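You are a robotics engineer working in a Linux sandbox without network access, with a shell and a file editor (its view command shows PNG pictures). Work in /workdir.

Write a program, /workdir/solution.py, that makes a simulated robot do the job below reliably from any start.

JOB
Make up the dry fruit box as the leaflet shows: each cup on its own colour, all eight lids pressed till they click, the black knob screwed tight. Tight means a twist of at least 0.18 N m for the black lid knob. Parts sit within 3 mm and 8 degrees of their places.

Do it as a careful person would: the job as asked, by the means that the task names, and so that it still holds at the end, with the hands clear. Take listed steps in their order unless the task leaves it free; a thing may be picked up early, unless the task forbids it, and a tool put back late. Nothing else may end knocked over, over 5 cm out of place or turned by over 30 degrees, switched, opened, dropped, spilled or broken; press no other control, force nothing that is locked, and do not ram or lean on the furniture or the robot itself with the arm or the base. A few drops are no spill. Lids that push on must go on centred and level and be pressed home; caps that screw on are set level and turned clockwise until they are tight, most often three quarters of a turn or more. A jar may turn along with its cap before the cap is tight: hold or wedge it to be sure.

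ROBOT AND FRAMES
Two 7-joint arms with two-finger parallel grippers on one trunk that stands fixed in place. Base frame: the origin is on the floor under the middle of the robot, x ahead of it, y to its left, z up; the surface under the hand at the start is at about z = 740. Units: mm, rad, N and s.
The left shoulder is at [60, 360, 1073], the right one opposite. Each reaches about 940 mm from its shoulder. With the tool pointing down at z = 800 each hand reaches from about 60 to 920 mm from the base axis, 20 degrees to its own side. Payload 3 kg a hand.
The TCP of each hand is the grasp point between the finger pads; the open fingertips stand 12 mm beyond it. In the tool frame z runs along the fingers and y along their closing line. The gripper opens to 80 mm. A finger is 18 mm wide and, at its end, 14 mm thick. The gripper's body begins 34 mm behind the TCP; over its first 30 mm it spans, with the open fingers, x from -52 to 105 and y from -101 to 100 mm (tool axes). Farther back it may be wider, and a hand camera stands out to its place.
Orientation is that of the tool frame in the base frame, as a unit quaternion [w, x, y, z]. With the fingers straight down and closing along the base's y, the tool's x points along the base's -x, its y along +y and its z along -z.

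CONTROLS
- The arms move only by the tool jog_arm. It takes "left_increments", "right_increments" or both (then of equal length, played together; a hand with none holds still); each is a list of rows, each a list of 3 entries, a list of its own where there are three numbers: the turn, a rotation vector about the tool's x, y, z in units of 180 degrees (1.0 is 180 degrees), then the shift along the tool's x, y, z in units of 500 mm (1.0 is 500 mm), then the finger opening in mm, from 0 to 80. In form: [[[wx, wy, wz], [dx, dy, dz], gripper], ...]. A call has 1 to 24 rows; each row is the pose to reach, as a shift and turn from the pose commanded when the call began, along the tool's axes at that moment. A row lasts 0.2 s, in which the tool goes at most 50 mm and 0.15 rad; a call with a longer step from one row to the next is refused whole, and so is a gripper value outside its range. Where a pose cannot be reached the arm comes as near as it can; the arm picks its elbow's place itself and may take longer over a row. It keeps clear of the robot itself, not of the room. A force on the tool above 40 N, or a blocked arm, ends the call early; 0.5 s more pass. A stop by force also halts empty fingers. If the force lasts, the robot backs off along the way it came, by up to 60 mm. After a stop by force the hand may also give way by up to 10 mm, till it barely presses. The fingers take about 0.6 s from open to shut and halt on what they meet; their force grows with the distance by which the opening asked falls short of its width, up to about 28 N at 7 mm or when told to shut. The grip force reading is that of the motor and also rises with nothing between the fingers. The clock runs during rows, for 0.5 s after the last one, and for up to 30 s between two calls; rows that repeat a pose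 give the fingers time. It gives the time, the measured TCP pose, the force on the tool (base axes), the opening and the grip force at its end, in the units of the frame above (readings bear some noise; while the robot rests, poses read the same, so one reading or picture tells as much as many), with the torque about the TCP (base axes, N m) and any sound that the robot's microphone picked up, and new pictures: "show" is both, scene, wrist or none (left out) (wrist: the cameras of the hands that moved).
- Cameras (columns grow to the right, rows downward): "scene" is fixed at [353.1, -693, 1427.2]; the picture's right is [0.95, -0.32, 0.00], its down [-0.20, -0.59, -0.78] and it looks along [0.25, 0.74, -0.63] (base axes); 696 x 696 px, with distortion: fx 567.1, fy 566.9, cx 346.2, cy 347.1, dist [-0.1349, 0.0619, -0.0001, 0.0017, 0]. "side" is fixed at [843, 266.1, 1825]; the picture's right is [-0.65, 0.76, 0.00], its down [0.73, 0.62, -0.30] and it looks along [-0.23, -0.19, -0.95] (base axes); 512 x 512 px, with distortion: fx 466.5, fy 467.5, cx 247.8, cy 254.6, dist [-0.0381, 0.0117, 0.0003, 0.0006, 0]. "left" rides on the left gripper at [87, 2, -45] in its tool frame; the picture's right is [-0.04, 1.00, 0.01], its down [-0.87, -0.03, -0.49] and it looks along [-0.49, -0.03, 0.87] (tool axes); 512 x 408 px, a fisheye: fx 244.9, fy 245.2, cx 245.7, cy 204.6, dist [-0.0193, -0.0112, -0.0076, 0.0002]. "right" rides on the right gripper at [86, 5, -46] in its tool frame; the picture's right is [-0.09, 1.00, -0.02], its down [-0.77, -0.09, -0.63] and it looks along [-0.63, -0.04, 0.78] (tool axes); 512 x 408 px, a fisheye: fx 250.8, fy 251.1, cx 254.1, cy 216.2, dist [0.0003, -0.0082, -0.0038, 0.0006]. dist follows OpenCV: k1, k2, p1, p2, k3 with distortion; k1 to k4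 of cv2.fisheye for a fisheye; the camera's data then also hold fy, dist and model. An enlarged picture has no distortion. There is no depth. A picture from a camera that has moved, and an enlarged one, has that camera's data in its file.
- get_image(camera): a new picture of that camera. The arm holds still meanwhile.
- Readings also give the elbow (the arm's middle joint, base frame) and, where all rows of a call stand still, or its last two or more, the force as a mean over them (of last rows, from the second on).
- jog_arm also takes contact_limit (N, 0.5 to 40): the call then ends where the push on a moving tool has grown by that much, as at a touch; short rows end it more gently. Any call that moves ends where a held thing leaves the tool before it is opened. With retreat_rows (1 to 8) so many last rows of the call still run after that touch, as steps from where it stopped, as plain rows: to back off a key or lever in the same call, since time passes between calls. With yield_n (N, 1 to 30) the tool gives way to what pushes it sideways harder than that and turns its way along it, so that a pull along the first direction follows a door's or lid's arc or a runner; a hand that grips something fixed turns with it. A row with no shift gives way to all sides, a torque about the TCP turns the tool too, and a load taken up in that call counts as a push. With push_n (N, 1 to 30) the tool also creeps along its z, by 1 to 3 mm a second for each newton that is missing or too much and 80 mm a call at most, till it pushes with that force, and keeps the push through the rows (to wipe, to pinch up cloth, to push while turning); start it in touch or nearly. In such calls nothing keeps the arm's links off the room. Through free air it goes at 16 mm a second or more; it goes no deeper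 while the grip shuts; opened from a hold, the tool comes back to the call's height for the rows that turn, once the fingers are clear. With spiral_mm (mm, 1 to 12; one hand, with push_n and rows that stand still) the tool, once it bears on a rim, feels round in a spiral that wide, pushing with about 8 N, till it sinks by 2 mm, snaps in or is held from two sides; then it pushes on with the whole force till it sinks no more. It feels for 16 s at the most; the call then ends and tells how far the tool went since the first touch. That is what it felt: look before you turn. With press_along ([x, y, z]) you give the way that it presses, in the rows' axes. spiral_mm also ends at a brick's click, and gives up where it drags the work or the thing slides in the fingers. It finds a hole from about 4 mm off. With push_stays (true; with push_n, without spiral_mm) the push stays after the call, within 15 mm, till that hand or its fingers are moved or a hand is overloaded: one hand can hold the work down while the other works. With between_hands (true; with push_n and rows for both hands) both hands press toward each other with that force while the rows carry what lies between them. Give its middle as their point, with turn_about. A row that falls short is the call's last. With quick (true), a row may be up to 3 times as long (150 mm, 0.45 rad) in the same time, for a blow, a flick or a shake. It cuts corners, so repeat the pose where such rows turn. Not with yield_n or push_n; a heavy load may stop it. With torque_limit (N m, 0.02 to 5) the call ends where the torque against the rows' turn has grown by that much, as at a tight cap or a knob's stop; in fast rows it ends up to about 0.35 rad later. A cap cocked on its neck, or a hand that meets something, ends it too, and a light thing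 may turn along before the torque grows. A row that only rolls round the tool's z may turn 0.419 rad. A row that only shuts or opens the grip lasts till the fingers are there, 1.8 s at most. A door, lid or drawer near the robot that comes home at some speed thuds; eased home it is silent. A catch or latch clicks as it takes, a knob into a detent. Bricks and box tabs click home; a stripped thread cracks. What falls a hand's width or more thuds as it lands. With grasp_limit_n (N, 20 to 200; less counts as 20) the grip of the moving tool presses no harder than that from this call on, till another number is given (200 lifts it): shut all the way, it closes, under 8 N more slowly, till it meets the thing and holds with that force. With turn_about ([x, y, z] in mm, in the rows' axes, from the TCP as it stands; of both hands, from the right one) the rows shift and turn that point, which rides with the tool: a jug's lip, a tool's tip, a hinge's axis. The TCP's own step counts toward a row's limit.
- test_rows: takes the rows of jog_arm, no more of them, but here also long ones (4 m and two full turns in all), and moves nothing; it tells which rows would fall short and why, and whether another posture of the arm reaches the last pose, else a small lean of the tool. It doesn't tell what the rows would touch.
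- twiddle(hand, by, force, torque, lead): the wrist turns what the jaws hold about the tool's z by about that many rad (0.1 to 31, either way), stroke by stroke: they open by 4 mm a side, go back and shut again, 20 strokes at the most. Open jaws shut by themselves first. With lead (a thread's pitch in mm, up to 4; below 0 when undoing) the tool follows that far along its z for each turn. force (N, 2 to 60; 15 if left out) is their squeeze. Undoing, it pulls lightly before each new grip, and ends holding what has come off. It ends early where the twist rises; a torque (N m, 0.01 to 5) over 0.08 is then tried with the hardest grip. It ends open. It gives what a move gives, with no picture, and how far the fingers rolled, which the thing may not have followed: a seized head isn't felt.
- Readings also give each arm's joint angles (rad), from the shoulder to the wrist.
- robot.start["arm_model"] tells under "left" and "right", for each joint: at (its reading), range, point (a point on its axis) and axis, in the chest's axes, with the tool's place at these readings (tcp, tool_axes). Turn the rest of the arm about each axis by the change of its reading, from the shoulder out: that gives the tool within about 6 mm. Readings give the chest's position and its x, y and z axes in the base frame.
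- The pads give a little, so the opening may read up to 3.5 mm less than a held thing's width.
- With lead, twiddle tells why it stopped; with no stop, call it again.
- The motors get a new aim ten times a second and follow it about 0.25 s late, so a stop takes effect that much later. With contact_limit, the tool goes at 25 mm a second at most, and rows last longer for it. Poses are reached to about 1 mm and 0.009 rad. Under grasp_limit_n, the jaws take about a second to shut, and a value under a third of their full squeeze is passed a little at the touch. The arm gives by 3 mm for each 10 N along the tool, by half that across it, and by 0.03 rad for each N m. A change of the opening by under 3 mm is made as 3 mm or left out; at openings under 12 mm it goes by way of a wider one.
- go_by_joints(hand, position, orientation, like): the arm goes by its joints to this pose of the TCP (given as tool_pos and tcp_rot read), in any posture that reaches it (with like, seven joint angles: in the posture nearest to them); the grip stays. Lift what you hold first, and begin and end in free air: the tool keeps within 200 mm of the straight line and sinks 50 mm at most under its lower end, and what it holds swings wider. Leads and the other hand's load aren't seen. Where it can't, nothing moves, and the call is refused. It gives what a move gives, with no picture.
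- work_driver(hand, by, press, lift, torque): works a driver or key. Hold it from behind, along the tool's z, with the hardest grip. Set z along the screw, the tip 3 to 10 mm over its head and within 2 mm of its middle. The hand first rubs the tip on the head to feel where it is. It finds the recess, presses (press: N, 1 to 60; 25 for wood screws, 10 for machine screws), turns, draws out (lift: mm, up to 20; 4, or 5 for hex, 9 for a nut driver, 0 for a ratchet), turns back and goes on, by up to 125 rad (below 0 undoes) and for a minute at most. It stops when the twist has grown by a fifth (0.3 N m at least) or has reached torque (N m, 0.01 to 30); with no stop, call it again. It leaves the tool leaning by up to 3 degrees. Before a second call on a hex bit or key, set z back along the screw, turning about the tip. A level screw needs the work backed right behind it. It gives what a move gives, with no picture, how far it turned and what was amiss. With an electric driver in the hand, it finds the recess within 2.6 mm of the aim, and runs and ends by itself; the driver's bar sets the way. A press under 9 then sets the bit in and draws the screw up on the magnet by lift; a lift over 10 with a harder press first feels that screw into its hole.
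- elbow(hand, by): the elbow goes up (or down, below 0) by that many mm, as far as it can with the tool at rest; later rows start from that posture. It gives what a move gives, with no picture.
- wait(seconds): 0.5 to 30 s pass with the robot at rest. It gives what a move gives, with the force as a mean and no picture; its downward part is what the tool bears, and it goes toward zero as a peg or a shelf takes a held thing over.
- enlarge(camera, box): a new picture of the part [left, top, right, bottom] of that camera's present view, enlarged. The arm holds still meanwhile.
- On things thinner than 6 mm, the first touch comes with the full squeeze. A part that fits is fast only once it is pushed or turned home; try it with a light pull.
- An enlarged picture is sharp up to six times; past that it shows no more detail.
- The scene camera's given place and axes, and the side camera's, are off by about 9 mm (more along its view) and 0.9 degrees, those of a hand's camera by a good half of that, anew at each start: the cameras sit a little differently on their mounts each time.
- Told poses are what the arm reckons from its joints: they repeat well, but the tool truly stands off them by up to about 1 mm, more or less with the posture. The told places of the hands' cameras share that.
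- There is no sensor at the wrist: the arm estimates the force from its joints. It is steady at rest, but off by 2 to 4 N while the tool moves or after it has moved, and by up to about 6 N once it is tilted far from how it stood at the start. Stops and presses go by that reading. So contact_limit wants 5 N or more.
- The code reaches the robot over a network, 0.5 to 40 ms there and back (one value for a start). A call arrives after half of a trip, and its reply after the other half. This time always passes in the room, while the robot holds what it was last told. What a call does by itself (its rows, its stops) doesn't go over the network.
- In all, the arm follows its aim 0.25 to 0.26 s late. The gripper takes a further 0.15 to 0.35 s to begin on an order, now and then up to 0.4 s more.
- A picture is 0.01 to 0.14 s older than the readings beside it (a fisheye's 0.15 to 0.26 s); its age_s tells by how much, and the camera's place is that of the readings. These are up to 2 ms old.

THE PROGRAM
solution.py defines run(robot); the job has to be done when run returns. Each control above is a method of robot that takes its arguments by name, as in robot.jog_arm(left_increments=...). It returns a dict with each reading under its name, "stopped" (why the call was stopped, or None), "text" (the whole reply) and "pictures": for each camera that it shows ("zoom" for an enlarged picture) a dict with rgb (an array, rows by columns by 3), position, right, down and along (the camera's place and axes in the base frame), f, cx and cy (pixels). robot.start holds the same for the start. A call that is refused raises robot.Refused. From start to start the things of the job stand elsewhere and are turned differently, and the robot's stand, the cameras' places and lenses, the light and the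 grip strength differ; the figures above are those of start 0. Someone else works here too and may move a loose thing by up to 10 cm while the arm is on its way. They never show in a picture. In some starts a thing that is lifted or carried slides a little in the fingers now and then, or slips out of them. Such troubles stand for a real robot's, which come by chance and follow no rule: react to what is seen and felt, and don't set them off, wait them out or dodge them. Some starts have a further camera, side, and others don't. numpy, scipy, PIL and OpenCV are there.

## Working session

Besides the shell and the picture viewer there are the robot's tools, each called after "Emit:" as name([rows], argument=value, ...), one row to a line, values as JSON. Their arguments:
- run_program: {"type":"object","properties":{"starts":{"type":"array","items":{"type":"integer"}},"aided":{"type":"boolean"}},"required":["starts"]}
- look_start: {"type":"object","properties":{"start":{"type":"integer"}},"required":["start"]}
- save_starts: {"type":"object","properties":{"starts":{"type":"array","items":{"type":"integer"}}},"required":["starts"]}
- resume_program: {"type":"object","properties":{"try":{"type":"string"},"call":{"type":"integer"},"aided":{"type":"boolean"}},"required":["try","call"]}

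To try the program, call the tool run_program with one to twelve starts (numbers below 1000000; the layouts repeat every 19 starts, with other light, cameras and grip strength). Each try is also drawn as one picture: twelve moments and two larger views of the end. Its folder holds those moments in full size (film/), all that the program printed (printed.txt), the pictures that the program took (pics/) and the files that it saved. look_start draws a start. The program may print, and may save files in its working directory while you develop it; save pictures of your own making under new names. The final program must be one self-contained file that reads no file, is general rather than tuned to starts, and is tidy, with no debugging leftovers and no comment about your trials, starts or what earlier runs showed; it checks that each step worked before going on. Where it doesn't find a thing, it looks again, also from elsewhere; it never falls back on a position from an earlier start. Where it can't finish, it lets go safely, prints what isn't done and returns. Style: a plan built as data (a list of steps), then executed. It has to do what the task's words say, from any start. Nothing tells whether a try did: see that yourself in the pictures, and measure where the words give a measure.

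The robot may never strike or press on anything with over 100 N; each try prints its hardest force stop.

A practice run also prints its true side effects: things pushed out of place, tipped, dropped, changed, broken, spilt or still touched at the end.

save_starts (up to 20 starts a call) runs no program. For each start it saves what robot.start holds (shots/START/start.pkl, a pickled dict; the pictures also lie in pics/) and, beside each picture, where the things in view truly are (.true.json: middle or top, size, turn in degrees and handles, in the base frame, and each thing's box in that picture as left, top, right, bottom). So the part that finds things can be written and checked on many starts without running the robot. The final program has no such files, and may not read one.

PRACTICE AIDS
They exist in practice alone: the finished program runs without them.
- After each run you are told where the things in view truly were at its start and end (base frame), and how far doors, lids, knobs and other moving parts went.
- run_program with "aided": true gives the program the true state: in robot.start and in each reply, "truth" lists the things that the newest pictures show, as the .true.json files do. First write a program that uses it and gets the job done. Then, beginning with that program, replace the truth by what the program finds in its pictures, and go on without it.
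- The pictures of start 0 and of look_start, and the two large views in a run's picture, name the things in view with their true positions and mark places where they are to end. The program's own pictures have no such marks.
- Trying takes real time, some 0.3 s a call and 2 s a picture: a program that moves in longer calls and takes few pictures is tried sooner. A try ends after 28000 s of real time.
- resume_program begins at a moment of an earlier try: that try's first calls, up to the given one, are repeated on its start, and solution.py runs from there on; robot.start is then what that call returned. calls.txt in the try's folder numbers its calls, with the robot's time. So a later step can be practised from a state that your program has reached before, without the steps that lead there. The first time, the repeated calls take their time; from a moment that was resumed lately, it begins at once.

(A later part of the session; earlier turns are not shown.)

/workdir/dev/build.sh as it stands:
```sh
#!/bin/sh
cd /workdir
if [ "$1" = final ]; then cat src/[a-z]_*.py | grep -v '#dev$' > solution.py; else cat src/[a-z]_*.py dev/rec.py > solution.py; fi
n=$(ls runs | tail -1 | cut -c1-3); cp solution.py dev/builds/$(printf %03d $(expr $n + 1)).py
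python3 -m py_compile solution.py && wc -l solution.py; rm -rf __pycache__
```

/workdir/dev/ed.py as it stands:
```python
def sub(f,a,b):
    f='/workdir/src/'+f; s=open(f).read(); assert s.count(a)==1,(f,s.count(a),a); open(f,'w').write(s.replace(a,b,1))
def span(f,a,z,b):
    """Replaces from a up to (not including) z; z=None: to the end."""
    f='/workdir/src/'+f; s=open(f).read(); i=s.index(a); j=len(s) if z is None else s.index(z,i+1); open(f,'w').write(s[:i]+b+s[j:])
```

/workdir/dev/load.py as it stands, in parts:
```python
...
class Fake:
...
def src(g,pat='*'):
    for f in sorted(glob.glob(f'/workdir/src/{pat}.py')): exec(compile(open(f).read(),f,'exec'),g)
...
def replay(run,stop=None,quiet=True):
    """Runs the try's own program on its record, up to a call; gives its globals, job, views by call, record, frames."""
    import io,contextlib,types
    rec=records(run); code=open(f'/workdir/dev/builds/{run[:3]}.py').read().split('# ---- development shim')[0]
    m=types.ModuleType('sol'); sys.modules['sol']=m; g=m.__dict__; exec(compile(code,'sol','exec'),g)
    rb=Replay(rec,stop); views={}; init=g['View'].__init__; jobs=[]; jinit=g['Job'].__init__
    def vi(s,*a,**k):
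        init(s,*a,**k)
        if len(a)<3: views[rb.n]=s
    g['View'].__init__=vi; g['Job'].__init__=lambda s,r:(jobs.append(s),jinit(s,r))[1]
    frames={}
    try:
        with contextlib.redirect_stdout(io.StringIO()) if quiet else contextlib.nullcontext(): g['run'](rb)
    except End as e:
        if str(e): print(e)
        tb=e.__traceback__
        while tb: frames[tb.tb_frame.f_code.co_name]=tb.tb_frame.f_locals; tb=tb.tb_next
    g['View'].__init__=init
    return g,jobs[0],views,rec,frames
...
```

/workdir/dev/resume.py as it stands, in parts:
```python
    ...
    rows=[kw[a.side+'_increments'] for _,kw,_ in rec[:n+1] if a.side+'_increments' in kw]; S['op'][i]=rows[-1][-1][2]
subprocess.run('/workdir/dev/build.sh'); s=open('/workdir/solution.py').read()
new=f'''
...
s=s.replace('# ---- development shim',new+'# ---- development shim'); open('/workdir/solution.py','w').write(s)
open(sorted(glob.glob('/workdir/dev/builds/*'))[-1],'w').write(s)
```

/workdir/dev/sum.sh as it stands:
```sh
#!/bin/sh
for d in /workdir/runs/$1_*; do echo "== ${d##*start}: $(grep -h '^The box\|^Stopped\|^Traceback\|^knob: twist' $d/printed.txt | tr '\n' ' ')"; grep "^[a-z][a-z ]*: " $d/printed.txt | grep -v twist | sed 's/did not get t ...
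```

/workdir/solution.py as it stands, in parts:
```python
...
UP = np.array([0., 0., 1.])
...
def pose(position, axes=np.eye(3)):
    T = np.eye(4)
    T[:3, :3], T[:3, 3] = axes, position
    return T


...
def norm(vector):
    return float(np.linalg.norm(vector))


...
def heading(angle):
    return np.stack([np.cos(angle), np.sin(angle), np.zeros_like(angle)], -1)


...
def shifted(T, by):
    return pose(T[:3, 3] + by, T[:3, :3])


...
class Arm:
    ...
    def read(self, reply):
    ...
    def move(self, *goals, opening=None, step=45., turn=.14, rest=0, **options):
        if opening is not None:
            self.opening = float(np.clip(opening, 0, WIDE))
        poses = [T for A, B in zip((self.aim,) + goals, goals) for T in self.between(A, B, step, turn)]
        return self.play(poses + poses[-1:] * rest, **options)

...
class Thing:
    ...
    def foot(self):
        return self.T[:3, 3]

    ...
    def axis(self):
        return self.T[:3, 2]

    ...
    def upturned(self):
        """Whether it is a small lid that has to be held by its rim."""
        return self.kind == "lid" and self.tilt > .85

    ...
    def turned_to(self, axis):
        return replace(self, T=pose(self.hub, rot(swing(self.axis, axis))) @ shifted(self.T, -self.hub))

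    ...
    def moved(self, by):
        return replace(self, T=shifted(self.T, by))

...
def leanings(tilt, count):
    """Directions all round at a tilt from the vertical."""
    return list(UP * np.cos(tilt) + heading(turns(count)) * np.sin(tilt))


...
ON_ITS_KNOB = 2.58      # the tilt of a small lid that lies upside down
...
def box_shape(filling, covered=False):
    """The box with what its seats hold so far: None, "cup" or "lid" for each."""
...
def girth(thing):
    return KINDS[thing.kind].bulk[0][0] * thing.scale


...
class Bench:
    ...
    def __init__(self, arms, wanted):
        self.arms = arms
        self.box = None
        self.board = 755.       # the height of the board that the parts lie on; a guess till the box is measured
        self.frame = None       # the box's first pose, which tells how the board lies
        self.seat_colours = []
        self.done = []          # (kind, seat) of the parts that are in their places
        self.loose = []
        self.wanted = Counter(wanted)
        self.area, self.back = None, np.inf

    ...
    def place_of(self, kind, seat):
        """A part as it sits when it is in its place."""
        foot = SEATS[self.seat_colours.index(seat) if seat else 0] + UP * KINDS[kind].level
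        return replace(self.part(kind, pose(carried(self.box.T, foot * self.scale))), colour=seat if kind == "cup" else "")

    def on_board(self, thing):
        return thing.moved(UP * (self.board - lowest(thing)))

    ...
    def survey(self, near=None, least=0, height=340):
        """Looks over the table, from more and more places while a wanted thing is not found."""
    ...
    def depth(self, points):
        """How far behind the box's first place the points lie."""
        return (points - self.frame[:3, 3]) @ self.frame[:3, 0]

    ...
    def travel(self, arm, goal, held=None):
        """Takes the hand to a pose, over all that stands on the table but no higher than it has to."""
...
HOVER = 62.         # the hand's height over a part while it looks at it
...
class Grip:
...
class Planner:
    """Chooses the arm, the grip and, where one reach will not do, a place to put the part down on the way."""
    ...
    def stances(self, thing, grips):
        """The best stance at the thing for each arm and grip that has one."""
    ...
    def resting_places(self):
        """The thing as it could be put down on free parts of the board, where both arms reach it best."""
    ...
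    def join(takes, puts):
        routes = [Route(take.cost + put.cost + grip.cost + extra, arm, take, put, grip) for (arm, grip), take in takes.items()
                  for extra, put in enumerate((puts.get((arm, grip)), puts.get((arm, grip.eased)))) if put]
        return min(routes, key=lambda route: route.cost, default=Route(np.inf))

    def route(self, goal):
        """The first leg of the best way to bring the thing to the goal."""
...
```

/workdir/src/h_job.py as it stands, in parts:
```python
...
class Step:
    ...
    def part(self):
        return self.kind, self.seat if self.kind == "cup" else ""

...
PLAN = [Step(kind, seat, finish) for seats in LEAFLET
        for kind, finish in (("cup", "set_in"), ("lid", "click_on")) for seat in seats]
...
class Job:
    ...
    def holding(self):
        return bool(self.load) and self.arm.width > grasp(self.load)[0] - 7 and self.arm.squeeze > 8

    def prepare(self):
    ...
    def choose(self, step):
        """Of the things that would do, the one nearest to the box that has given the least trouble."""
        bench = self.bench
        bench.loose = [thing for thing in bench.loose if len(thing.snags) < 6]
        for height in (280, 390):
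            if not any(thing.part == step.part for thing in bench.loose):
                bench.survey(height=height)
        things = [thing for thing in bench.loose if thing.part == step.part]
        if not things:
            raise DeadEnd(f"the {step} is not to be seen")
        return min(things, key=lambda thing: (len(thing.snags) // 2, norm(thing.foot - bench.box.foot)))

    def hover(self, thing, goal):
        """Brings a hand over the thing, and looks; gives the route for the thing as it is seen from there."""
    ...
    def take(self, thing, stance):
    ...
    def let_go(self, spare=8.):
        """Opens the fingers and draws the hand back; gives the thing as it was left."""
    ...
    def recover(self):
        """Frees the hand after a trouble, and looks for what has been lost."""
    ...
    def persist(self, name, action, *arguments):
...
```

```bash
cd /workdir/dev; python3 - <<'EOF'
from ed import *
sub('h_job.py','''(len(thing.snags) // 2, norm(''','''(len(thing.snags) // 2, thing.fallen, norm(''')
EOF
cat > flip.py <<'EOF'
import subprocess,glob
subprocess.run('/workdir/dev/build.sh'); s=open('/workdir/solution.py').read()
new='''
_up=Thing.upturned.fget; _grasp=grasp
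def grasp(t): return np.array((59.,1,8.5))*t.scale if t.colour=='x' else _grasp(t)
def flip(job,step,rng):
    b=job.bench; lid=job.choose(step); job.hover(lid,b.place_of(step.kind,step.seat)); lid.colour='x'
    try:
        p=Planner(b,lid); grips=[Grip(a,0,0) for a in (.3,-.3,.36,-.36)]; takes=p.stances(lid,grips)
        places=[b.on_board(q.turned_to(a)).moved(UP*3) for q in p.resting_places() for a in leanings(1.48,8)]
        r=min((p.join(takes,p.stances(q,grips)) for q in places),key=lambda r:r.cost+rng.uniform(0,2)-(min(r.put.gap,40)/5 if r.put else 0))
        print('FLIP',r.cost)
        if r.cost>40: return
        job.arm=a=r.arm; b.travel(a,shifted(r.take.T,UP*HOVER)); job.take(lid,r.take)
    finally: lid.colour=''
    b.travel(a,shifted(r.put.T,UP*48),job.held); a.move(r.put.T,step=6,contact_limit=7); t=job.let_go(); b.survey(t.hub)
    ups=[t for t in b.loose if t.upturned]; print('UPS',[(t.foot.round(),t.axis.round(2)) for t in ups])
    if ups and rng.random()<.7:
        lid=ups[0]; p=Planner(b,lid); grips=[Grip(a,0,0) for a in (ON_ITS_KNOB,-ON_ITS_KNOB)]; takes=p.stances(lid,grips)
        places=[b.on_board(q.turned_to(a)) for q in p.resting_places()[::8] for a in leanings(ON_ITS_KNOB,7)]
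        r=min((p.join(takes,p.stances(q,grips)) for q in places),key=lambda r:r.cost+rng.uniform(0,30))
        if r.cost<40:
            job.arm=a=r.arm; b.travel(a,shifted(r.take.T,UP*HOVER)); job.take(lid,r.take)
            b.travel(a,shifted(r.put.T,UP*48),job.held); a.move(r.put.T,step=6,contact_limit=7); t=job.let_go(); b.survey(t.hub)
            print('SPUN',[(t.foot.round(),t.axis.round(2)) for t in b.loose if t.upturned])
def run(robot):
    job=Job(robot); b=job.bench; job.prepare(); rng=np.random.default_rng(int(b.box.foot[0]*100)); ch=job.choose
    job.choose=lambda s: next((t for t in b.loose if t.upturned and s.kind=='lid' and len(t.snags)<6),None) or ch(s)
    for s in PLAN[:14]:
        print('STEP',s)
        if s.kind=='lid' and s.seat not in ('red','blue'):
            try: flip(job,s,rng)
            except Trouble as e: print('FLIP FAILED',e); job.recover()
        job.persist(s,job.attempt,s)
    print('The box')
'''
s=s.replace('# ---- development shim',new+'# ---- development shim'); open('/workdir/solution.py','w').write(s)
open(sorted(glob.glob('/workdir/dev/builds/*'))[-1],'w').write(s)
EOF
python3 flip.py
cat > u3.py <<'EOF'
from load import *
import types,time
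g,job,V,rec,fr=replay(sys.argv[1],int(sys.argv[2]))
N=types.ModuleType('new'); sys.modules['new']=N; src(N.__dict__)
j=N.Job(Fake(rec)); b=j.bench; o=job.bench
for k in ('board','frame','seat_colours','done','wanted','area','back'): setattr(b,k,getattr(o,k))
b.box=N.Thing('box',N.box_shape([None]*7),o.box.T,o.scale); b.loose=[b.part(t.kind,t.T) for t in o.loose if t.kind!='lid']
print(b.box.foot,len(b.done),[(t.kind,t.foot.round()) for t in b.loose])
rng=np.random.default_rng(0); n=0
while n<24:
    p=b.box.foot+N.heading(rng.uniform(0,6.3))*rng.uniform(135,260)
    t=b.on_board(b.part('lid',N.pose(p)).turned_to(N.leanings(N.ON_ITS_KNOB,36)[rng.integers(36)]))
    if b.depth(p)>90 or any(np.linalg.norm((t.hub-q.hub)[:2])<N.girth(q)+33 for q in b.loose): continue
    n+=1; t0=time.time(); r=N.Planner(b,t).route(b.place_of('lid','green'))
    print((t.foot-b.box.foot).round(),t.axis,round(r.cost,1),r.arm and (r.arm.side,r.grip.pitch,round(r.put.thing.tilt,2),r.put.thing.foot.round()),round(time.time()-t0,1))
EOF
grep -n "STEP lid of the green" -A2 ../runs/035_start60004/printed.txt | cut -c1-60; python3 u3.py 035_start60004 345
```

```text
1755 solution.py
660:STEP lid of the green cup
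661-route right 4.7 final gaps 29.3 8.0 0.25 0 0
662-  #341 608.5 l [326.3, 537.8, 1098.1] F [1.3, -1.3, -0.6
[733.28 -22.26 762.15] 13 [('cover', array([758., 277., 757.])), ('knob', array([ 552., -372.,  753.])), ('collar', array([534., 124., 753.]))]
[-107. -134.   21.] [-0.18  0.5  -0.85] inf None 3.0
[-241.  -66.   21.] [-0.09 -0.52 -0.85] 7.6 ('right', 2.15, 1.05, array([ 744., -288.,  786.])) 3.0
[  60. -126.   21.] [-0.41  0.34 -0.85] inf None 3.0
[-54. 179.  21.] [-0.52 -0.09 -0.85] inf None 3.0
[-123. -166.   21.] [-0.27 -0.46 -0.85] 7.1 ('right', 2.15, 1.05, array([ 744., -288.,  786.])) 2.9
[ -88. -199.   21.] [ 0.52 -0.09 -0.85] 8.4 ('right', 2.15, 1.05, array([ 744., -288.,  786.])) 3.0
[ -70. -167.   21.] [ 0.34 -0.41 -0.85] 8.2 ('right', 2.15, 1.05, array([ 744., -288.,  786.])) 3.0
[ -37. -201.   21.] [ 0.41  0.34 -0.85] 12.7 ('right', np.float64(-2.58), 2.58, array([ 744., -275.,  783.])) 3.0
[-72. 186.  21.] [-0.18 -0.5  -0.85] 13.4 ('right', 2.35, 2.58, array([ 749., -280.,  783.])) 2.9
[-155.  -73.   21.] [-0.18 -0.5  -0.85] 7.0 ('right', 2.15, 1.05, array([ 744., -288.,  786.])) 2.9
[-93. 158.  21.] [-0.46 -0.27 -0.85] 13.3 ('right', 2.58, 2.58, array([ 749., -280.,  783.])) 2.9
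[  39. -155.   21.] [ 0.09 -0.52 -0.85] 6.9 ('right', 2.15, 1.05, array([ 744., -288.,  786.])) 2.9
[ 16. 145.  21.] [ 0.09 -0.52 -0.85] inf None 2.8
[-137.   91.   21.] [ 0.5  -0.18 -0.85] 12.6 ('right', np.float64(-2.58), 2.58, array([ 744., -275.,  783.])) 2.9
[-154.  -87.   21.] [ 0.46  0.27 -0.85] 11.5 ('right', np.float64(-2.35), 2.58, array([ 744., -275.,  783.])) 2.9
[ -74. -137.   21.] [ 0.   -0.53 -0.85] 6.9 ('right', 2.15, 1.05, array([ 744., -288.,  786.])) 3.0
[-103.  113.   21.] [ 0.46 -0.27 -0.85] inf None 3.0
[-167. -187.   21.] [-0.41  0.34 -0.85] 11.1 ('left', 2.15, 1.05, array([ 592., -232.,  786.])) 3.0
[-188.   91.   21.] [-0.27  0.46 -0.85] 11.7 ('right', 2.58, 2.58, array([ 749., -280.,  783.])) 3.0
[  16. -199.   21.] [-0.46  0.27 -0.85] 12.3 ('right', 2.58, 2.58, array([ 749., -280.,  783.])) 3.0
[  49. -181.   21.] [-0.52 -0.09 -0.85] 13.1 ('right', 2.58, 2.58, array([ 749., -280.,  783.])) 2.9
[ -23. -221.   21.] [ 0.46 -0.27 -0.85] 7.1 ('right', 2.15, 1.05, array([ 744., -288.,  786.])) 3.0
[-167.   22.   21.] [ 0.41 -0.34 -0.85] inf None 3.0
[-187.  -51.   21.] [ 0.34  0.41 -0.85] 12.7 ('right', np.float64(-2.58), 2.58, array([ 744., -275.,  783.])) 3.0
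```

```bash
cd /workdir/dev; sed -i "s/^    print((t.foot-b.box.foot)/    if r.cost<18: continue\n    r=N.Planner(b,t,True).route(b.place_of('lid','green'))\n&/" u3.py; python3 u3.py 035_start60004 345
```

```text
[733.28 -22.26 762.15] 13 [('cover', array([758., 277., 757.])), ('knob', array([ 552., -372.,  753.])), ('collar', array([534., 124., 753.]))]
[-107. -134.   21.] [-0.18  0.5  -0.85] 14.3 ('right', 2.58, 2.58, array([ 749., -280.,  783.])) 6.4
[  60. -126.   21.] [-0.41  0.34 -0.85] inf None 6.3
[-54. 179.  21.] [-0.52 -0.09 -0.85] 21.7 ('left', 2.58, 2.58, array([641., 140., 783.])) 6.4
[ 16. 145.  21.] [ 0.09 -0.52 -0.85] inf None 6.3
[-103.  113.   21.] [ 0.46 -0.27 -0.85] 18.1 ('right', np.float64(-2.58), 2.58, array([ 744., -275.,  783.])) 6.2
[-167.   22.   21.] [ 0.41 -0.34 -0.85] 14.9 ('right', np.float64(-2.58), 2.58, array([ 744., -275.,  783.])) 6.3
```

Emit:
run_program(starts=[60023,60015])

```text
start 60023: the program ran to its end; ended at 354 s after 180 calls; force stops 0; side effects: none; picture: runs/037_start60023/film.png
truly, at the start (base frame, mm): red cashew cup middle [584.0, -177.0, 775.0], turned 95.0 degrees; blue almond cup middle [787.0, -306.0, 775.0], turned -138.0 degrees; yellow raisin cup middle [578.0, -248.0, 775.0], turned -93.0 degrees; purple pistachio cup middle [668.0, -401.0, 775.0], turned -55.0 degrees; orange cardamom cup middle [702.0, -186.0, 775.0], turned -126.0 degrees; green melon seed cup middle [775.0, -187.0, 775.0], turned 51.0 degrees; white date cup middle [696.0, -256.0, 775.0], turned 66.0 degrees; brass knob collar middle [534.0, 121.0, 764.0], turned -159.0 degrees; small clear cup lid middle [807.0, 130.0, 770.0], turned -157.0 degrees; small clear cup lid middle [711.0, 124.0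, 770.0], turned -20.0 degrees; small clear cup lid middle [570.0, 394.0, 766.0], turned -47.0 degrees; small clear cup lid middle [590.0, 233.0, 770.0], turned 9.0 degrees; small clear cup lid middle [588.0, 145.0, 770.0], turned 8.0 degrees; small clear cup lid middle [586.0, 41.0, 770.0], turned -26.0 degrees; small clear cup lid middle [526.0, -40.0, 769.0], turned -67.0 degrees; large window lid middle [757.0, 274.0, 775.0], turned -65.0 degrees
truly, at the end (base frame, mm): red cashew cup middle [732.0, -23.0, 780.0], turned 48.0 degrees; blue almond cup middle [787.0, -306.0, 775.0], turned -138.0 degrees; yellow raisin cup middle [578.0, -248.0, 775.0], turned -93.0 degrees; purple pistachio cup middle [668.0, -401.0, 775.0], turned -55.0 degrees; orange cardamom cup middle [702.0, -186.0, 775.0], turned -126.0 degrees; green melon seed cup middle [775.0, -187.0, 775.0], turned 51.0 degrees; white date cup middle [696.0, -256.0, 775.0], turned 66.0 degrees; brass knob collar middle [534.0, 121.0, 764.0], turned -159.0 degrees; small clear cup lid middle [807.0, 130.0, 770.0], turned -157.0 degrees; small clear cup lid middle [710.0, 124.0, 770.0], turned -20.0 degrees; small clear cup lid middle [570.0, 394.0, 766.0], turned -47.0 degrees; small clear cup lid middle [590.0, 233.0, 770.0], turned 9.0 degrees; small clear cup lid middle [588.0, 145.0, 770.0], turned 8.0 degrees; small clear cup lid middle [586.0, 41.0, 770.0], turned -26.0 degrees; small clear cup lid middle [526.0, -40.0, 769.0], turned -67.0 degrees; large window lid middle [757.0, 274.0, 775.0], turned -65.0 degrees

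start 60015: the program ran to its end; ended at 315 s after 169 calls; force stops 0; side effects: none; picture: runs/037_start60015/film.png
truly, at the start (base frame, mm): red cashew cup middle [625.0, -288.0, 768.0], turned 10.0 degrees; blue almond cup middle [727.0, -24.0, 768.0], turned 123.0 degrees; yellow raisin cup middle [543.0, -140.0, 768.0], turned 70.0 degrees; purple pistachio cup middle [529.0, -73.0, 768.0], turned 40.0 degrees; orange cardamom cup middle [752.0, -240.0, 768.0], turned 132.0 degrees; green melon seed cup middle [600.0, -51.0, 768.0], turned -88.0 degrees; white date cup middle [641.0, -223.0, 768.0], turned -48.0 degrees; brass knob collar middle [475.0, -180.0, 757.0], turned 22.0 degrees; small clear cup lid middle [664.0, 262.0, 763.0], turned 18.0 degrees; small clear cup lid middle [568.0, 258.0, 763.0], turned -63.0 degrees; small clear cup lid middle [345.0, 514.0, 758.0], turned -163.0 degrees; small clear cup lid middle [451.0, 376.0, 763.0], turned 154.0 degrees; small clear cup lid middle [448.0, 294.0, 763.0], turned -6.0 degrees; small clear cup lid middle [482.0, 175.0, 763.0], turned 112.0 degrees; small clear cup lid middle [447.0, 100.0, 763.0], turned 144.0 degrees; large window lid middle [582.0, 443.0, 768.0], turned -170.0 degrees
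truly, at the end (base frame, mm): red cashew cup middle [612.0, 125.0, 772.0], turned -22.0 degrees; blue almond cup middle [727.0, -24.0, 768.0], turned 123.0 degrees; yellow raisin cup middle [543.0, -140.0, 768.0], turned 70.0 degrees; purple pistachio cup middle [529.0, -73.0, 768.0], turned 40.0 degrees; orange cardamom cup middle [752.0, -240.0, 768.0], turned 132.0 degrees; green melon seed cup middle [600.0, -51.0, 768.0], turned -88.0 degrees; white date cup middle [641.0, -223.0, 768.0], turned -48.0 degrees; brass knob collar middle [475.0, -180.0, 757.0], turned 22.0 degrees; small clear cup lid middle [664.0, 262.0, 763.0], turned 18.0 degrees; small clear cup lid middle [521.0, 284.0, 763.0], turned -65.0 degrees; small clear cup lid middle [345.0, 514.0, 758.0], turned -163.0 degrees; small clear cup lid middle [451.0, 376.0, 763.0], turned 154.0 degrees; small clear cup lid middle [448.0, 294.0, 763.0], turned -6.0 degrees; small clear cup lid middle [482.0, 175.0, 763.0], turned 112.0 degrees; small clear cup lid middle [447.0, 100.0, 763.0], turned 144.0 degrees; large window lid middle [582.0, 443.0, 768.0], turned -170.0 degrees
```

```bash
cd /workdir; dev/sum.sh 037 | uniq -c; grep -m1 -B4 "^TROUBLE" runs/037_start60023/printed.txt | cut -c1-150; cd dev; python3 - <<'EOF'
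from ed import *
sub('h_job.py','grasp(self.load)[0]','grasp(self.held)[0]')
EOF
grep -n "self.load\|load\." ../src/h_job.py; python3 flip.py
```

```text
      1 == 60015: Traceback (most recent call last): 
      7 lid of the red cup: it did not come up with the hand
      1 lid of the red cup: the fingers did not close on it
      1 lid of the red cup: it is no longer seen where it was
      1 == 60023: Traceback (most recent call last): 
      1 lid of the red cup: it did not come up with the hand
      1 lid of the red cup: no hand can get at it
      7 lid of the red cup: it did not come up with the hand
  #99 194.8 l [711.3, 123.9, 782.6] F [-0.5, 1.5, 1.3] Tz -0.03 w 13.8 22.4  
grip -1.2 [ 0.4 -0.3  0.7]
  #100 196.2 l [711.1, 124.0, 807.2] F [-1.5, 0.9, 0.2] Tz -0.13 w 13.8 22.2  
lid of the red cup: it did not come up with the hand
TROUBLE lid of the red cup it did not come up with the hand
54:        self.load = None        # the thing in the fingers, placed in the tool frame
59:        return replace(self.load, T=self.arm.T @ self.load.T)
63:        return bool(self.load) and self.arm.width > grasp(self.held)[0] - 7 and self.arm.squeeze > 8
157:        load = load.turned_to(unit(load.axis * [1, 0, 1]))      # the pads square it and centre it
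158:        self.load = load.moved(load.foot * [0, -1, 0])
165:        arm, held, across = self.arm, self.held, self.load.T[1, :3]
182:        self.load = replace(seen, T=np.linalg.inv(arm.T) @ seen.T @ np.linalg.inv(squash))
188:        self.load = None
349:            lost, self.load = self.load, None
1755 solution.py
```

Emit:
run_program(starts=[60023,60015])

```text
start 60023: the program ran to its end; ended at 1322 s after 612 calls; force stops 0; side effects: none; picture: runs/038_start60023/film.png
truly, at the start (base frame, mm): red cashew cup middle [584.0, -177.0, 775.0], turned 95.0 degrees; blue almond cup middle [787.0, -306.0, 775.0], turned -138.0 degrees; yellow raisin cup middle [578.0, -248.0, 775.0], turned -93.0 degrees; purple pistachio cup middle [668.0, -401.0, 775.0], turned -55.0 degrees; orange cardamom cup middle [702.0, -186.0, 775.0], turned -126.0 degrees; green melon seed cup middle [775.0, -187.0, 775.0], turned 51.0 degrees; white date cup middle [696.0, -256.0, 775.0], turned 66.0 degrees; brass knob collar middle [534.0, 121.0, 764.0], turned -159.0 degrees; small clear cup lid middle [807.0, 130.0, 770.0], turned -157.0 degrees; small clear cup lid middle [711.0, 124.0, 770.0], turned -20.0 degrees; small clear cup lid middle [570.0, 394.0, 766.0], turned -47.0 degrees; small clear cup lid middle [590.0, 233.0, 770.0], turned 9.0 degrees; small clear cup lid middle [588.0, 145.0, 770.0], turned 8.0 degrees; small clear cup lid middle [586.0, 41.0, 770.0], turned -26.0 degrees; small clear cup lid middle [526.0, -40.0, 769.0], turned -67.0 degrees; large window lid middle [757.0, 274.0, 775.0], turned -65.0 degrees
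truly, at the end (base frame, mm): red cashew cup middle [730.0, -28.0, 780.0], turned 47.0 degrees; blue almond cup middle [796.0, -30.0, 780.0], turned -119.0 degrees; yellow raisin cup middle [762.0, -86.0, 780.0], turned 27.0 degrees; purple pistachio cup middle [696.0, -85.0, 780.0], turned -15.0 degrees; orange cardamom cup middle [664.0, -27.0, 780.0], turned -172.0 degrees; green melon seed cup middle [699.0, 29.0, 780.0], turned 171.0 degrees; white date cup middle [764.0, 28.0, 780.0], turned 119.0 degrees; brass knob collar middle [534.0, 121.0, 764.0], turned -159.0 degrees; small clear cup lid middle [762.0, -86.0, 804.0], turned -117.0 degrees; small clear cup lid middle [730.0, -28.0, 804.0], turned 45.0 degrees; small clear cup lid middle [734.0, -279.0, 771.0], turned 99.0 degrees; small clear cup lid middle [664.0, -27.0, 804.0], turned -95.0 degrees; small clear cup lid middle [696.0, -85.0, 804.0], turned 27.0 degrees; small clear cup lid middle [796.0, -30.0, 804.0], turned -18.0 degrees; small clear cup lid middle [591.0, -239.0, 771.0], turned 138.0 degrees; large window lid middle [757.0, 274.0, 775.0], turned -65.0 degrees

start 60015: the program ran to its end; ended at 2371 s after 944 calls; force stops 0; side effects: none; picture: runs/038_start60015/film.png
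truly, at the start (base frame, mm): red cashew cup middle [625.0, -288.0, 768.0], turned 10.0 degrees; blue almond cup middle [727.0, -24.0, 768.0], turned 123.0 degrees; yellow raisin cup middle [543.0, -140.0, 768.0], turned 70.0 degrees; purple pistachio cup middle [529.0, -73.0, 768.0], turned 40.0 degrees; orange cardamom cup middle [752.0, -240.0, 768.0], turned 132.0 degrees; green melon seed cup middle [600.0, -51.0, 768.0], turned -88.0 degrees; white date cup middle [641.0, -223.0, 768.0], turned -48.0 degrees; brass knob collar middle [475.0, -180.0, 757.0], turned 22.0 degrees; small clear cup lid middle [664.0, 262.0, 763.0], turned 18.0 degrees; small clear cup lid middle [568.0, 258.0, 763.0], turned -63.0 degrees; small clear cup lid middle [345.0, 514.0, 758.0], turned -163.0 degrees; small clear cup lid middle [451.0, 376.0, 763.0], turned 154.0 degrees; small clear cup lid middle [448.0, 294.0, 763.0], turned -6.0 degrees; small clear cup lid middle [482.0, 175.0, 763.0], turned 112.0 degrees; small clear cup lid middle [447.0, 100.0, 763.0], turned 144.0 degrees; large window lid middle [582.0, 443.0, 768.0], turned -170.0 degrees
truly, at the end (base frame, mm): red cashew cup middle [619.0, 125.0, 772.0], turned -24.0 degrees; blue almond cup middle [681.0, 134.0, 772.0], turned 140.0 degrees; yellow raisin cup middle [658.0, 76.0, 772.0], turned 44.0 degrees; purple pistachio cup middle [597.0, 67.0, 772.0], turned 92.0 degrees; orange cardamom cup middle [558.0, 115.0, 772.0], turned 129.0 degrees; green melon seed cup middle [580.0, 172.0, 772.0], turned -107.0 degrees; white date cup middle [642.0, 182.0, 772.0], turned 20.0 degrees; brass knob collar middle [475.0, -180.0, 757.0], turned 22.0 degrees; small clear cup lid middle [658.0, 76.0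, 795.0], turned -43.0 degrees; small clear cup lid middle [681.0, 134.0, 795.0], turned -13.0 degrees; small clear cup lid middle [558.0, 115.0, 795.0], turned -126.0 degrees; small clear cup lid middle [707.0, -120.0, 763.0], turned 149.0 degrees; small clear cup lid middle [597.0, 67.0, 795.0], turned 18.0 degrees; small clear cup lid middle [619.0, 125.0, 795.0], turned 115.0 degrees; small clear cup lid middle [766.0, -97.0, 763.0], turned -118.0 degrees; large window lid middle [582.0, 443.0, 768.0], turned -170.0 degrees
```

```bash
cd /workdir; for s in 60023 60015; do echo == $s; grep -v "^$" runs/038_start$s/printed.txt | awk '/^STEP/{s=$0} s~/lid of the (yellow|purple|orange|white|green)/' | grep -E "^STEP|^FLIP|^UPS|^SPUN|^route|^grip|^in hand|^askew|^lower|^TROUBLE|^Trace|Error|DeadEnd|ex lid .*\] 1[0-9][0-9] " | cut -c1-140 | uniq | head -90; done
```

```text
== 60023
STEP lid of the yellow cup
route right 0.1 final gaps 39.4 6.1 -0.12 0 0
FLIP FAILED it is no longer seen where it was
route left 1.5 final gaps 37.9 9.2 -0.42 0 0
grip -1.4 [ 0.9 -0.2  0.3]
in hand [-0.   0.4 -0.3] 0.86 [ 0.   0.2 -0. ] 0.86 foot [ 9.6  0.4 24.2]
lower [ 0.7 -0.4 12.3]
lower [0.4 0.3 0.7]
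STEP lid of the purple cup
route right 0.2 final gaps 90.3 6.1 0.12 0 0
FLIP 4.635126827000628
grip -1.7 [-0.2 -0.3  0.3]
UPS []
route right 0.0 final gaps 25.9 4.7 0 0 0
grip -1.1 [-0.3  1.1  0.2]
in hand [-0.5 -0.  -0.6] 0.86 [0.  0.4 0. ] 0.84 foot [-0.1  0.1 23.4]
lower [ 0.2 -0.2 12.1]
lower [0.7 0.5 0.6]
STEP lid of the orange cup
route left 0.0 final gaps 50.3 8.0 0 0 0
FLIP 3.150879490384928
grip -1.4 [-0.3  0.2  0.9]
    ex lid  [ 562.5 -162.2  787. ] 149 0.98 [156. 162. 149.] True True True
    ex lid  [ 595.6 -232.   783.5] 149 0.95 [139. 139. 120.] True True True
UPS [(array([ 562., -162.,  787.]), array([ 0.4 , -0.32, -0.86])), (array([ 596., -232.,  784.]), array([-0.4 , -0.32, -0.86]))]
grip -1.1 [-0.  -0.2  1.1]
    ex lid  [ 559.3 -122.1  787.8] 149 0.99 [149. 157. 149.] True True True
SPUN [(array([ 559., -122.,  788.]), array([ 0.52, -0.02, -0.86])), (array([ 596., -232.,  784.]), array([-0.4 , -0.32, -0.86]))]
route left 22.7 [624. 135. 782.] gaps 25.7 22.2 2.58 0 0
    ex lid  [ 560.5 -123.9  783.9] 147 0.96 [145. 143. 128.] True True True
grip -0.7 [-0.6 -0.4  0. ]
in hand [-0.1 -0.9 -1.7] 0.94 [-0.   0.3  0. ] 0.93 foot [-2.8 -0.   1.2]
lower [0.6 0.5 5.3]
lower [-0.  -0.4 -0.3]
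route left 18.2 [ 556. -124.  785.] gaps 22.7 30.0 2.15 0 0
    ex lid  [636.1 126.4 775.8] 143 0.67 [97. 70. 47.] False True True
    ex lid  [621.7 135.7 786.8] 148 1.0 [210. 209. 190.] True True True
TROUBLE lid of the orange cup it is no longer seen where it was
route left 18.3 [624. 148. 785.] gaps 31.6 30.8 -1.55 0 0
    ex lid  [622.  135.1 784.7] 147 1.0 [163. 164. 148.] True True True
grip -0.4 [-1.   0.5 -0. ]
in hand [ 1.3 -6.5 -0.8] 0.82 [-0.  -1.3 -0. ] 0.79 foot [-0.7  1.4  7. ]
lower [-0.5  0.8  5.7]
lower [ 0.1 -0.1 -1.1]
route left 0.0 final gaps 41.2 8.0 0 0 0
grip -1.1 [ 0.3 -0.6  0.2]
TROUBLE lid of the orange cup the left hand did not get to where it was sent: stopped in row 5 (left hand): the held thing left the tool; th
route right 10.8 [ 576. -264.  785.] gaps 27.5 36.1 2.15 0 0
    ex lid  [ 601.2 -227.4  774.1] 143 0.93 [119.  89.  56.] False True True
    ex lid  [ 596.4 -234.7  785.9] 148 0.96 [154. 157. 136.] True True True
TROUBLE lid of the orange cup it is no longer seen where it was
route left 16.0 [ 568. -256.  785.] gaps 43.4 40.1 2.15 0 0
    ex lid  [ 596.8 -233.1  780.5] 143 0.88 [120.  86.  58.] False True True
    ex lid  [ 595.6 -235.7  785. ] 148 0.95 [134. 137. 118.] True True True
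TROUBLE lid of the orange cup it is no longer seen where it was
route right 19.3 [ 576. -264.  785.] gaps 27.7 36.1 2.15 0 0
    ex lid  [ 584.2 -240.2  790.3] 142 0.67 [124.  93.  60.] False True True
    ex lid  [ 595.3 -234.6  786.4] 148 0.96 [136. 140. 121.] True True True
TROUBLE lid of the orange cup it is no longer seen where it was
route right 23.0 [569.  32. 782.] gaps 57.9 24.6 2.58 0 0
    ex lid  [ 598.2 -234.5  779.5] 147 0.85 [99. 97. 84.] True True True
route left 23.6 [ 568. -256.  785.] gaps 41.4 40.1 2.15 0 0
    ex lid  [ 601.4 -232.2  779.2] 144 0.93 [122.  88.  59.] False True True
    ex lid  [ 595.8 -235.2  785.2] 149 0.96 [153. 158. 136.] True True True
TROUBLE lid of the orange cup it is no longer seen where it was
route right 27.3 [ 576. -264.  785.] gaps 26.4 36.1 2.15 0 0
    ex lid  [ 601.5 -219.7  767.7] 141 0.82 [106.  84.  58.] True True True
route left 28.3 [ 568. -256.  785.] gaps 47.1 40.1 2.15 0 0
    ex lid  [ 593.1 -221.2  775.9] 142 0.74 [135.  99.  68.] False True True
    ex lid  [ 596.2 -233.5  784.7] 148 0.95 [144. 147. 127.] True True True
TROUBLE lid of the orange cup it is no longer seen where it was
route right 28.6 [ 576. -264.  785.] gaps 26.8 36.1 2.15 0 0
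    ex lid  [ 606.1 -220.6  766.2] 141 0.86 [107.  94.  73.] True True True
route right 30.8 [ 576. -264.  785.] gaps 9.8 36.1 2.15 0 0
    ex lid  [ 606.6 -231.5  788.7] 144 0.76 [125.  92.  59.] False True True
    ex lid  [ 596.1 -234.1  784.9] 148 0.91 [129. 132. 114.] True True True
TROUBLE lid of the orange cup it is no longer seen where it was
route left 0.0 final gaps 50.5 8.0 0 0 0
grip -1.4 [-0.1 -0.1 -0.3]
in hand [-0.5  0.5 -1.1] 0.89 [0.  0.3 0. ] 0.89 foot [ 0.5  0.6 23.5]
lower [-0.5 -0.3 12.1]
lower [0.7 0.5 0.4]
STEP lid of the white cup
route left 0.4 final gaps 83.2 6.1 -0.12 0 0
FLIP 3.6413435769435036
grip -1.1 [ 0.3 -0.1  0.3]
    ex lid  [ 559.  -125.7  784.1] 147 0.94 [130. 129. 109.] True True True
    ex lid  [ 595.2 -232.1  782.3] 149 0.95 [124. 121. 107.] True True True
UPS [(array([ 595., -232.,  782.]), array([-0.38, -0.34, -0.86])), (array([ 559., -126.,  784.]), array([-0.45, -0.31, -0.83]))]
route right 8.9 [ 756. -288.  785.] gaps 34.1 80.9 2.15 0 0
== 60015
STEP lid of the yellow cup
route left 0.2 final gaps 27.7 5.9 0.12 0 0
FLIP inf
route left 0.9 final gaps 26.7 5.9 0.12 0 0
grip -1.4 [0.8 0.1 0.2]
in hand [ 0.4 -0.4 -0.5] 0.84 [0.  0.1 0. ] 0.84 foot [-2.  -0.3 23.6]
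lower [ 0.3  0.4 12.1]
lower [ 0.  -0.3  0.7]
STEP lid of the purple cup
route right 0.0 final gaps 62.3 6.2 0 0 0
FLIP 3.2910256221947733
grip -1.4 [-0.4 -0.4 -0.8]
UPS []
route right 0.7 final gaps 70.5 5.9 -0.12 0 0
    ex lid  [481.9 -64.  777.9] 149 0.92 [216. 223. 216.] True True True
TROUBLE lid of the purple cup it is no longer seen where it was
route left 16.3 [480.  37. 778.] gaps 37.7 17.5 2.15 0 0
    ex lid  [484.8 -77.1 761.4] 140 0.6 [134. 118.  97.] True True True
    ex lid  [481.9 -63.5 776.8] 150 0.96 [214. 222. 215.] True True True
TROUBLE lid of the purple cup it is no longer seen where it was
route right 18.2 [ 713. -112.  775.] gaps 53.4 53.2 2.58 0 0
    ex lid  [481.9 -64.1 775.7] 147 0.87 [107. 108. 101.] True True True
grip -1.1 [-0.4 -0.3 -0.8]
in hand [-52.9 -13.   27.7] 0.84 [-0.  -0.6  0. ] 0.86 foot [ 50.2 -13.1 -28.6]
lower [ 2.7  1.6 22.5]
lower [ 1.  -0.4 22.4]
lower [-0.   0.8 22.3]
route left 11.1 [480.  37. 778.] gaps 49.6 17.5 2.15 0 0
    ex lid  [ 717.6 -106.6  795.6] 146 0.67 [75. 65. 53.] True False True
TROUBLE lid of the purple cup it is no longer seen where it was
route right 0.1 final gaps 23.7 6.2 0 0 0
grip -1.4 [-0.5  0.6  0.2]
in hand [ 0.2 -0.1 -0.4] 0.86 [0.  0.1 0. ] 0.86 foot [-0.5 -0.1 22.5]
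lower [-0.2  0.2 11.9]
lower [0.3 0.4 0.6]
STEP lid of the orange cup
route left 0.0 final gaps 29.3 9.8 0 0 0
FLIP 4.731570554305077
grip -0.8 [-0.4 -0.2 -0.3]
    ex lid  [547.1 -74.1 775. ] 149 0.93 [109. 127. 104.] True True True
UPS [(array([547., -74., 775.]), array([-0.51, -0.1 , -0.85]))]
grip -0.5 [-1.1  0.4  0.1]
    ex lid  [ 710.5 -120.2  780.7] 156 0.89 [179. 188. 177.] True True True
SPUN [(array([ 710., -120.,  781.]), array([-0.37,  0.18, -0.91]))]
route right 11.5 [ 713. -112.  775.] gaps 41.2 53.2 2.58 0 0
    ex lid  [ 706.6 -118.6  777.6] 178 1.0 [147. 136. 124.] True False True
    ex lid  [857.6 -73.9 771.7] 151 0.89 [172. 181. 173.] True True False
TROUBLE lid of the orange cup it is no longer seen where it was
route right 0.1 final gaps 62.7 9.8 0 0 0
    ex lid  [ 706.6 -115.5  776.8] 156 0.88 [186. 193. 181.] True True True
TROUBLE lid of the orange cup it is no longer seen where it was
route right 12.5 [ 713. -112.  775.] gaps 41.4 53.2 2.58 0 0
    ex lid  [ 707.6 -119.5  777.9] 180 1.0 [118. 109.  96.] True False True
    ex lid  [ 704.7 -116.4  777.9] 156 0.88 [197. 205. 192.] True True True
TROUBLE lid of the orange cup it is no longer seen where it was
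route right 17.6 [ 713. -112.  775.] gaps 39.3 53.2 2.58 0 0
    ex lid  [ 707.8 -119.2  778.1] 179 1.0 [178. 172. 148.] True False True
    ex lid  [ 709.2 -115.8  776.3] 151 0.9 [187. 195. 183.] True True True
TROUBLE lid of the orange cup it is no longer seen where it was
route right 16.8 [ 713. -112.  775.] gaps 42.7 53.2 2.58 0 0
    ex lid  [ 706.4 -118.8  777.4] 180 1.0 [139. 126. 110.] True False True
TROUBLE lid of the orange cup it is no longer seen where it was
route left 1.8 final gaps 125.5 9.2 -0.12 0 0
grip -1.4 [-0.1 -0.1  0.6]
in hand [-0.2 -0.  -0.6] 0.86 [ 0.  -0.1 -0. ] 0.86 foot [ 2.6 -0.  24.1]
lower [ 1.  -0.3 13.1]
lower [ 0.1 -0.3  0.6]
STEP lid of the white cup
route left 0.2 final gaps 91.0 4.6 -0.12 0 0
    ex lid  [ 707.3 -114.6  776.3] 153 0.88 [208. 217. 204.] True True True
FLIP FAILED it is no longer seen where it was
route right 11.7 [ 701. -112.  775.] gaps 40.7 73.0 2.58 0 0
    ex lid  [ 707.5 -119.5  777.7] 180 1.0 [124. 116. 101.] True False True
    ex lid  [ 705.7 -115.8  777.9] 156 0.88 [198. 206. 192.] True True True
TROUBLE lid of the white cup it is no longer seen where it was
route right 14.5 [ 701. -112.  775.] gaps 42.4 73.0 2.58 0 0
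    ex lid  [ 707.6 -118.9  778.2] 180 1.0 [179. 175. 151.] True False True
    ex lid  [ 710.3 -119.9  781.3] 156 0.89 [199. 208. 196.] True True True
TROUBLE lid of the white cup it is no longer seen where it was
route right 13.5 [ 701. -112.  775.] gaps 63.5 73.0 2.58 0 0
    ex lid  [ 707.1 -118.9  776.9] 179 1.0 [143. 130. 115.] True False True
TROUBLE lid of the white cup it is no longer seen where it was
route right 1.1 final gaps 68.0 7.7 -0.12 0 0
TROUBLE lid of the white cup it is no longer seen where it was
route right 5.5 final gaps 62.2 7.7 -0.12 0 0
    ex lid  [ 371.1 -352.4  777.3] 153 1.0 [75. 80. 84.] True True True
TROUBLE lid of the white cup it is no longer seen where it was
route left 11.2 [ 629. -256.  778.] gaps 68.4 81.4 2.15 0 0
TROUBLE lid of the white cup the left hand did not get to where it was sent: out of reach
route left 18.7 [ 593. -160.  775.] gaps 60.0 77.7 2.58 0 0
```

```bash
cd /workdir; cp dev/final_036.py solution.py; wc -l solution.py src/*.py; diff -r src dev/src_036 | head -400; ls runs | tail -20; df -h . | tail -1
```

```text
  1661 solution.py
    89 src/a_geometry.py
   163 src/b_arm.py
    98 src/c_view.py
   243 src/d_fit.py
    99 src/e_parts.py
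   466 src/f_bench.py
   180 src/g_plan.py
   384 src/h_job.py
  3383 total
diff -r src/d_fit.py dev/src_036/d_fit.py
25d24
<     below: tuple = ()       # the rings that show from below, where they are others
29,30d27
<         if self.below and eye[2] < 0:
<             return Shape(self.below).outline(eye)
86,90d82
< 
<     @property
<     def upturned(self):
<         """Whether it is a small lid that has to be held by its rim."""
<         return self.kind == "lid" and self.tilt > .85
diff -r src/e_parts.py dev/src_036/e_parts.py
15,16d14
< ON_ITS_KNOB = 2.58      # the tilt of a small lid that lies upside down
< ON_EDGE = 1.05          # a tilt from which it drops the right way up
33,34c31
<                       solids=((0, 0, 7, 8.5, 23),), flanks=((7, 9, 22),),
<                       below=((0, 0, 29.2, 0), *[(0, 0, 6.6, 7.5)] * 3)),
---
>                       solids=((0, 0, 7, 8.5, 23),), flanks=((7, 9, 22),)),
68,77d64
< 
< 
< def grasp(thing):
<     """The thing's width where the fingers take it, and the heights between which they do."""
<     kind = KINDS[thing.kind]
<     return np.array((59., -4, 12.5) if thing.upturned else (kind.width, *kind.hold)) * thing.scale
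< 
< 
< def on_edge(thing):
<     return thing.upturned and thing.tilt < ON_EDGE + .2
diff -r src/f_bench.py dev/src_036/f_bench.py
79,85d78
< def right_way_up(lid, guess, view):
<     """The lid, or one that lies upside down near the guess if that fits clearly better."""
<     first, *others = map(guess.turned_to, leanings(ON_ITS_KNOB, 12))
<     upturned = settle(first, view, leeway(15, 8, .2), others, 12.)
<     return upturned if upturned.match > max(lid.match + .1, .88) and abs(upturned.tilt - ON_ITS_KNOB) < .2 else lid
< 
< 
298,300d290
<         if thing.kind == "lid" and self.done and thing.part in self.lacking():
<             middle, = guess.along_sight(view, [0 if self.in_box(guess.hub) else self.board + 14 - guess.hub[2]])
<             thing = right_way_up(thing, middle, view)
diff -r src/g_plan.py dev/src_036/g_plan.py
27c27
<         _, low, high = grasp(thing)
---
>         low, high = np.array(KINDS[thing.kind].hold) * thing.scale
70,71d69
<         if thing.upturned:
<             pitches = (.12, .25, 1.55, 1.7, 2.05, 2.15, 2.35, ON_ITS_KNOB)
103c101
<         opening = grasp(thing)[0] + (3 if seat else 8)
---
>         opening = KINDS[thing.kind].width * thing.scale + (3 if seat else 8)
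151,152d148
<         if thing.upturned:
<             axes = leanings(ON_EDGE, 4) + leanings(ON_ITS_KNOB, 4)
171c167
<             rests = np.array([0. if on_edge(place) else self.join(stop, puts).cost for place, stop in zip(places, stops)])
---
>             rests = np.array([self.join(stop, puts).cost for stop in stops])
diff -r src/h_job.py dev/src_036/h_job.py
63c63
<         return bool(self.load) and self.arm.width > grasp(self.held)[0] - 7 and self.arm.squeeze > 8
---
>         return bool(self.load) and self.arm.width > KINDS[self.load.kind].width * self.load.scale - 7 and self.arm.squeeze > 8
103c103
<         return min(things, key=lambda thing: (len(thing.snags) // 2, thing.fallen, norm(thing.foot - bench.box.foot)))
---
>         return min(things, key=lambda thing: (len(thing.snags) // 2, norm(thing.foot - bench.box.foot)))
139c139
<         arm, width = self.arm, grasp(thing)[0]
---
>         arm, width = self.arm, KINDS[thing.kind].width * thing.scale
187c187
<         arm.move(arm.aim, opening=grasp(thing)[0] + spare, rest=4)
---
>         arm.move(arm.aim, opening=KINDS[thing.kind].width * thing.scale + spare, rest=4)
192,193d191
<         if on_edge(thing):
<             return self.bench.on_board(thing.turned_to(UP).moved(-.85 * girth(thing) * thing.axis))
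035_start60004
035_start60009
035_start60010
035_start60011
036_start60012
036_start60013
036_start60014
036_start60015
036_start60016
036_start60017
036_start60018
036_start60019
036_start60020
036_start60021
036_start60022
036_start60023
037_start60015
037_start60023
038_start60015
038_start60023
/dev/vda        252G   14G   68G  17% /
```

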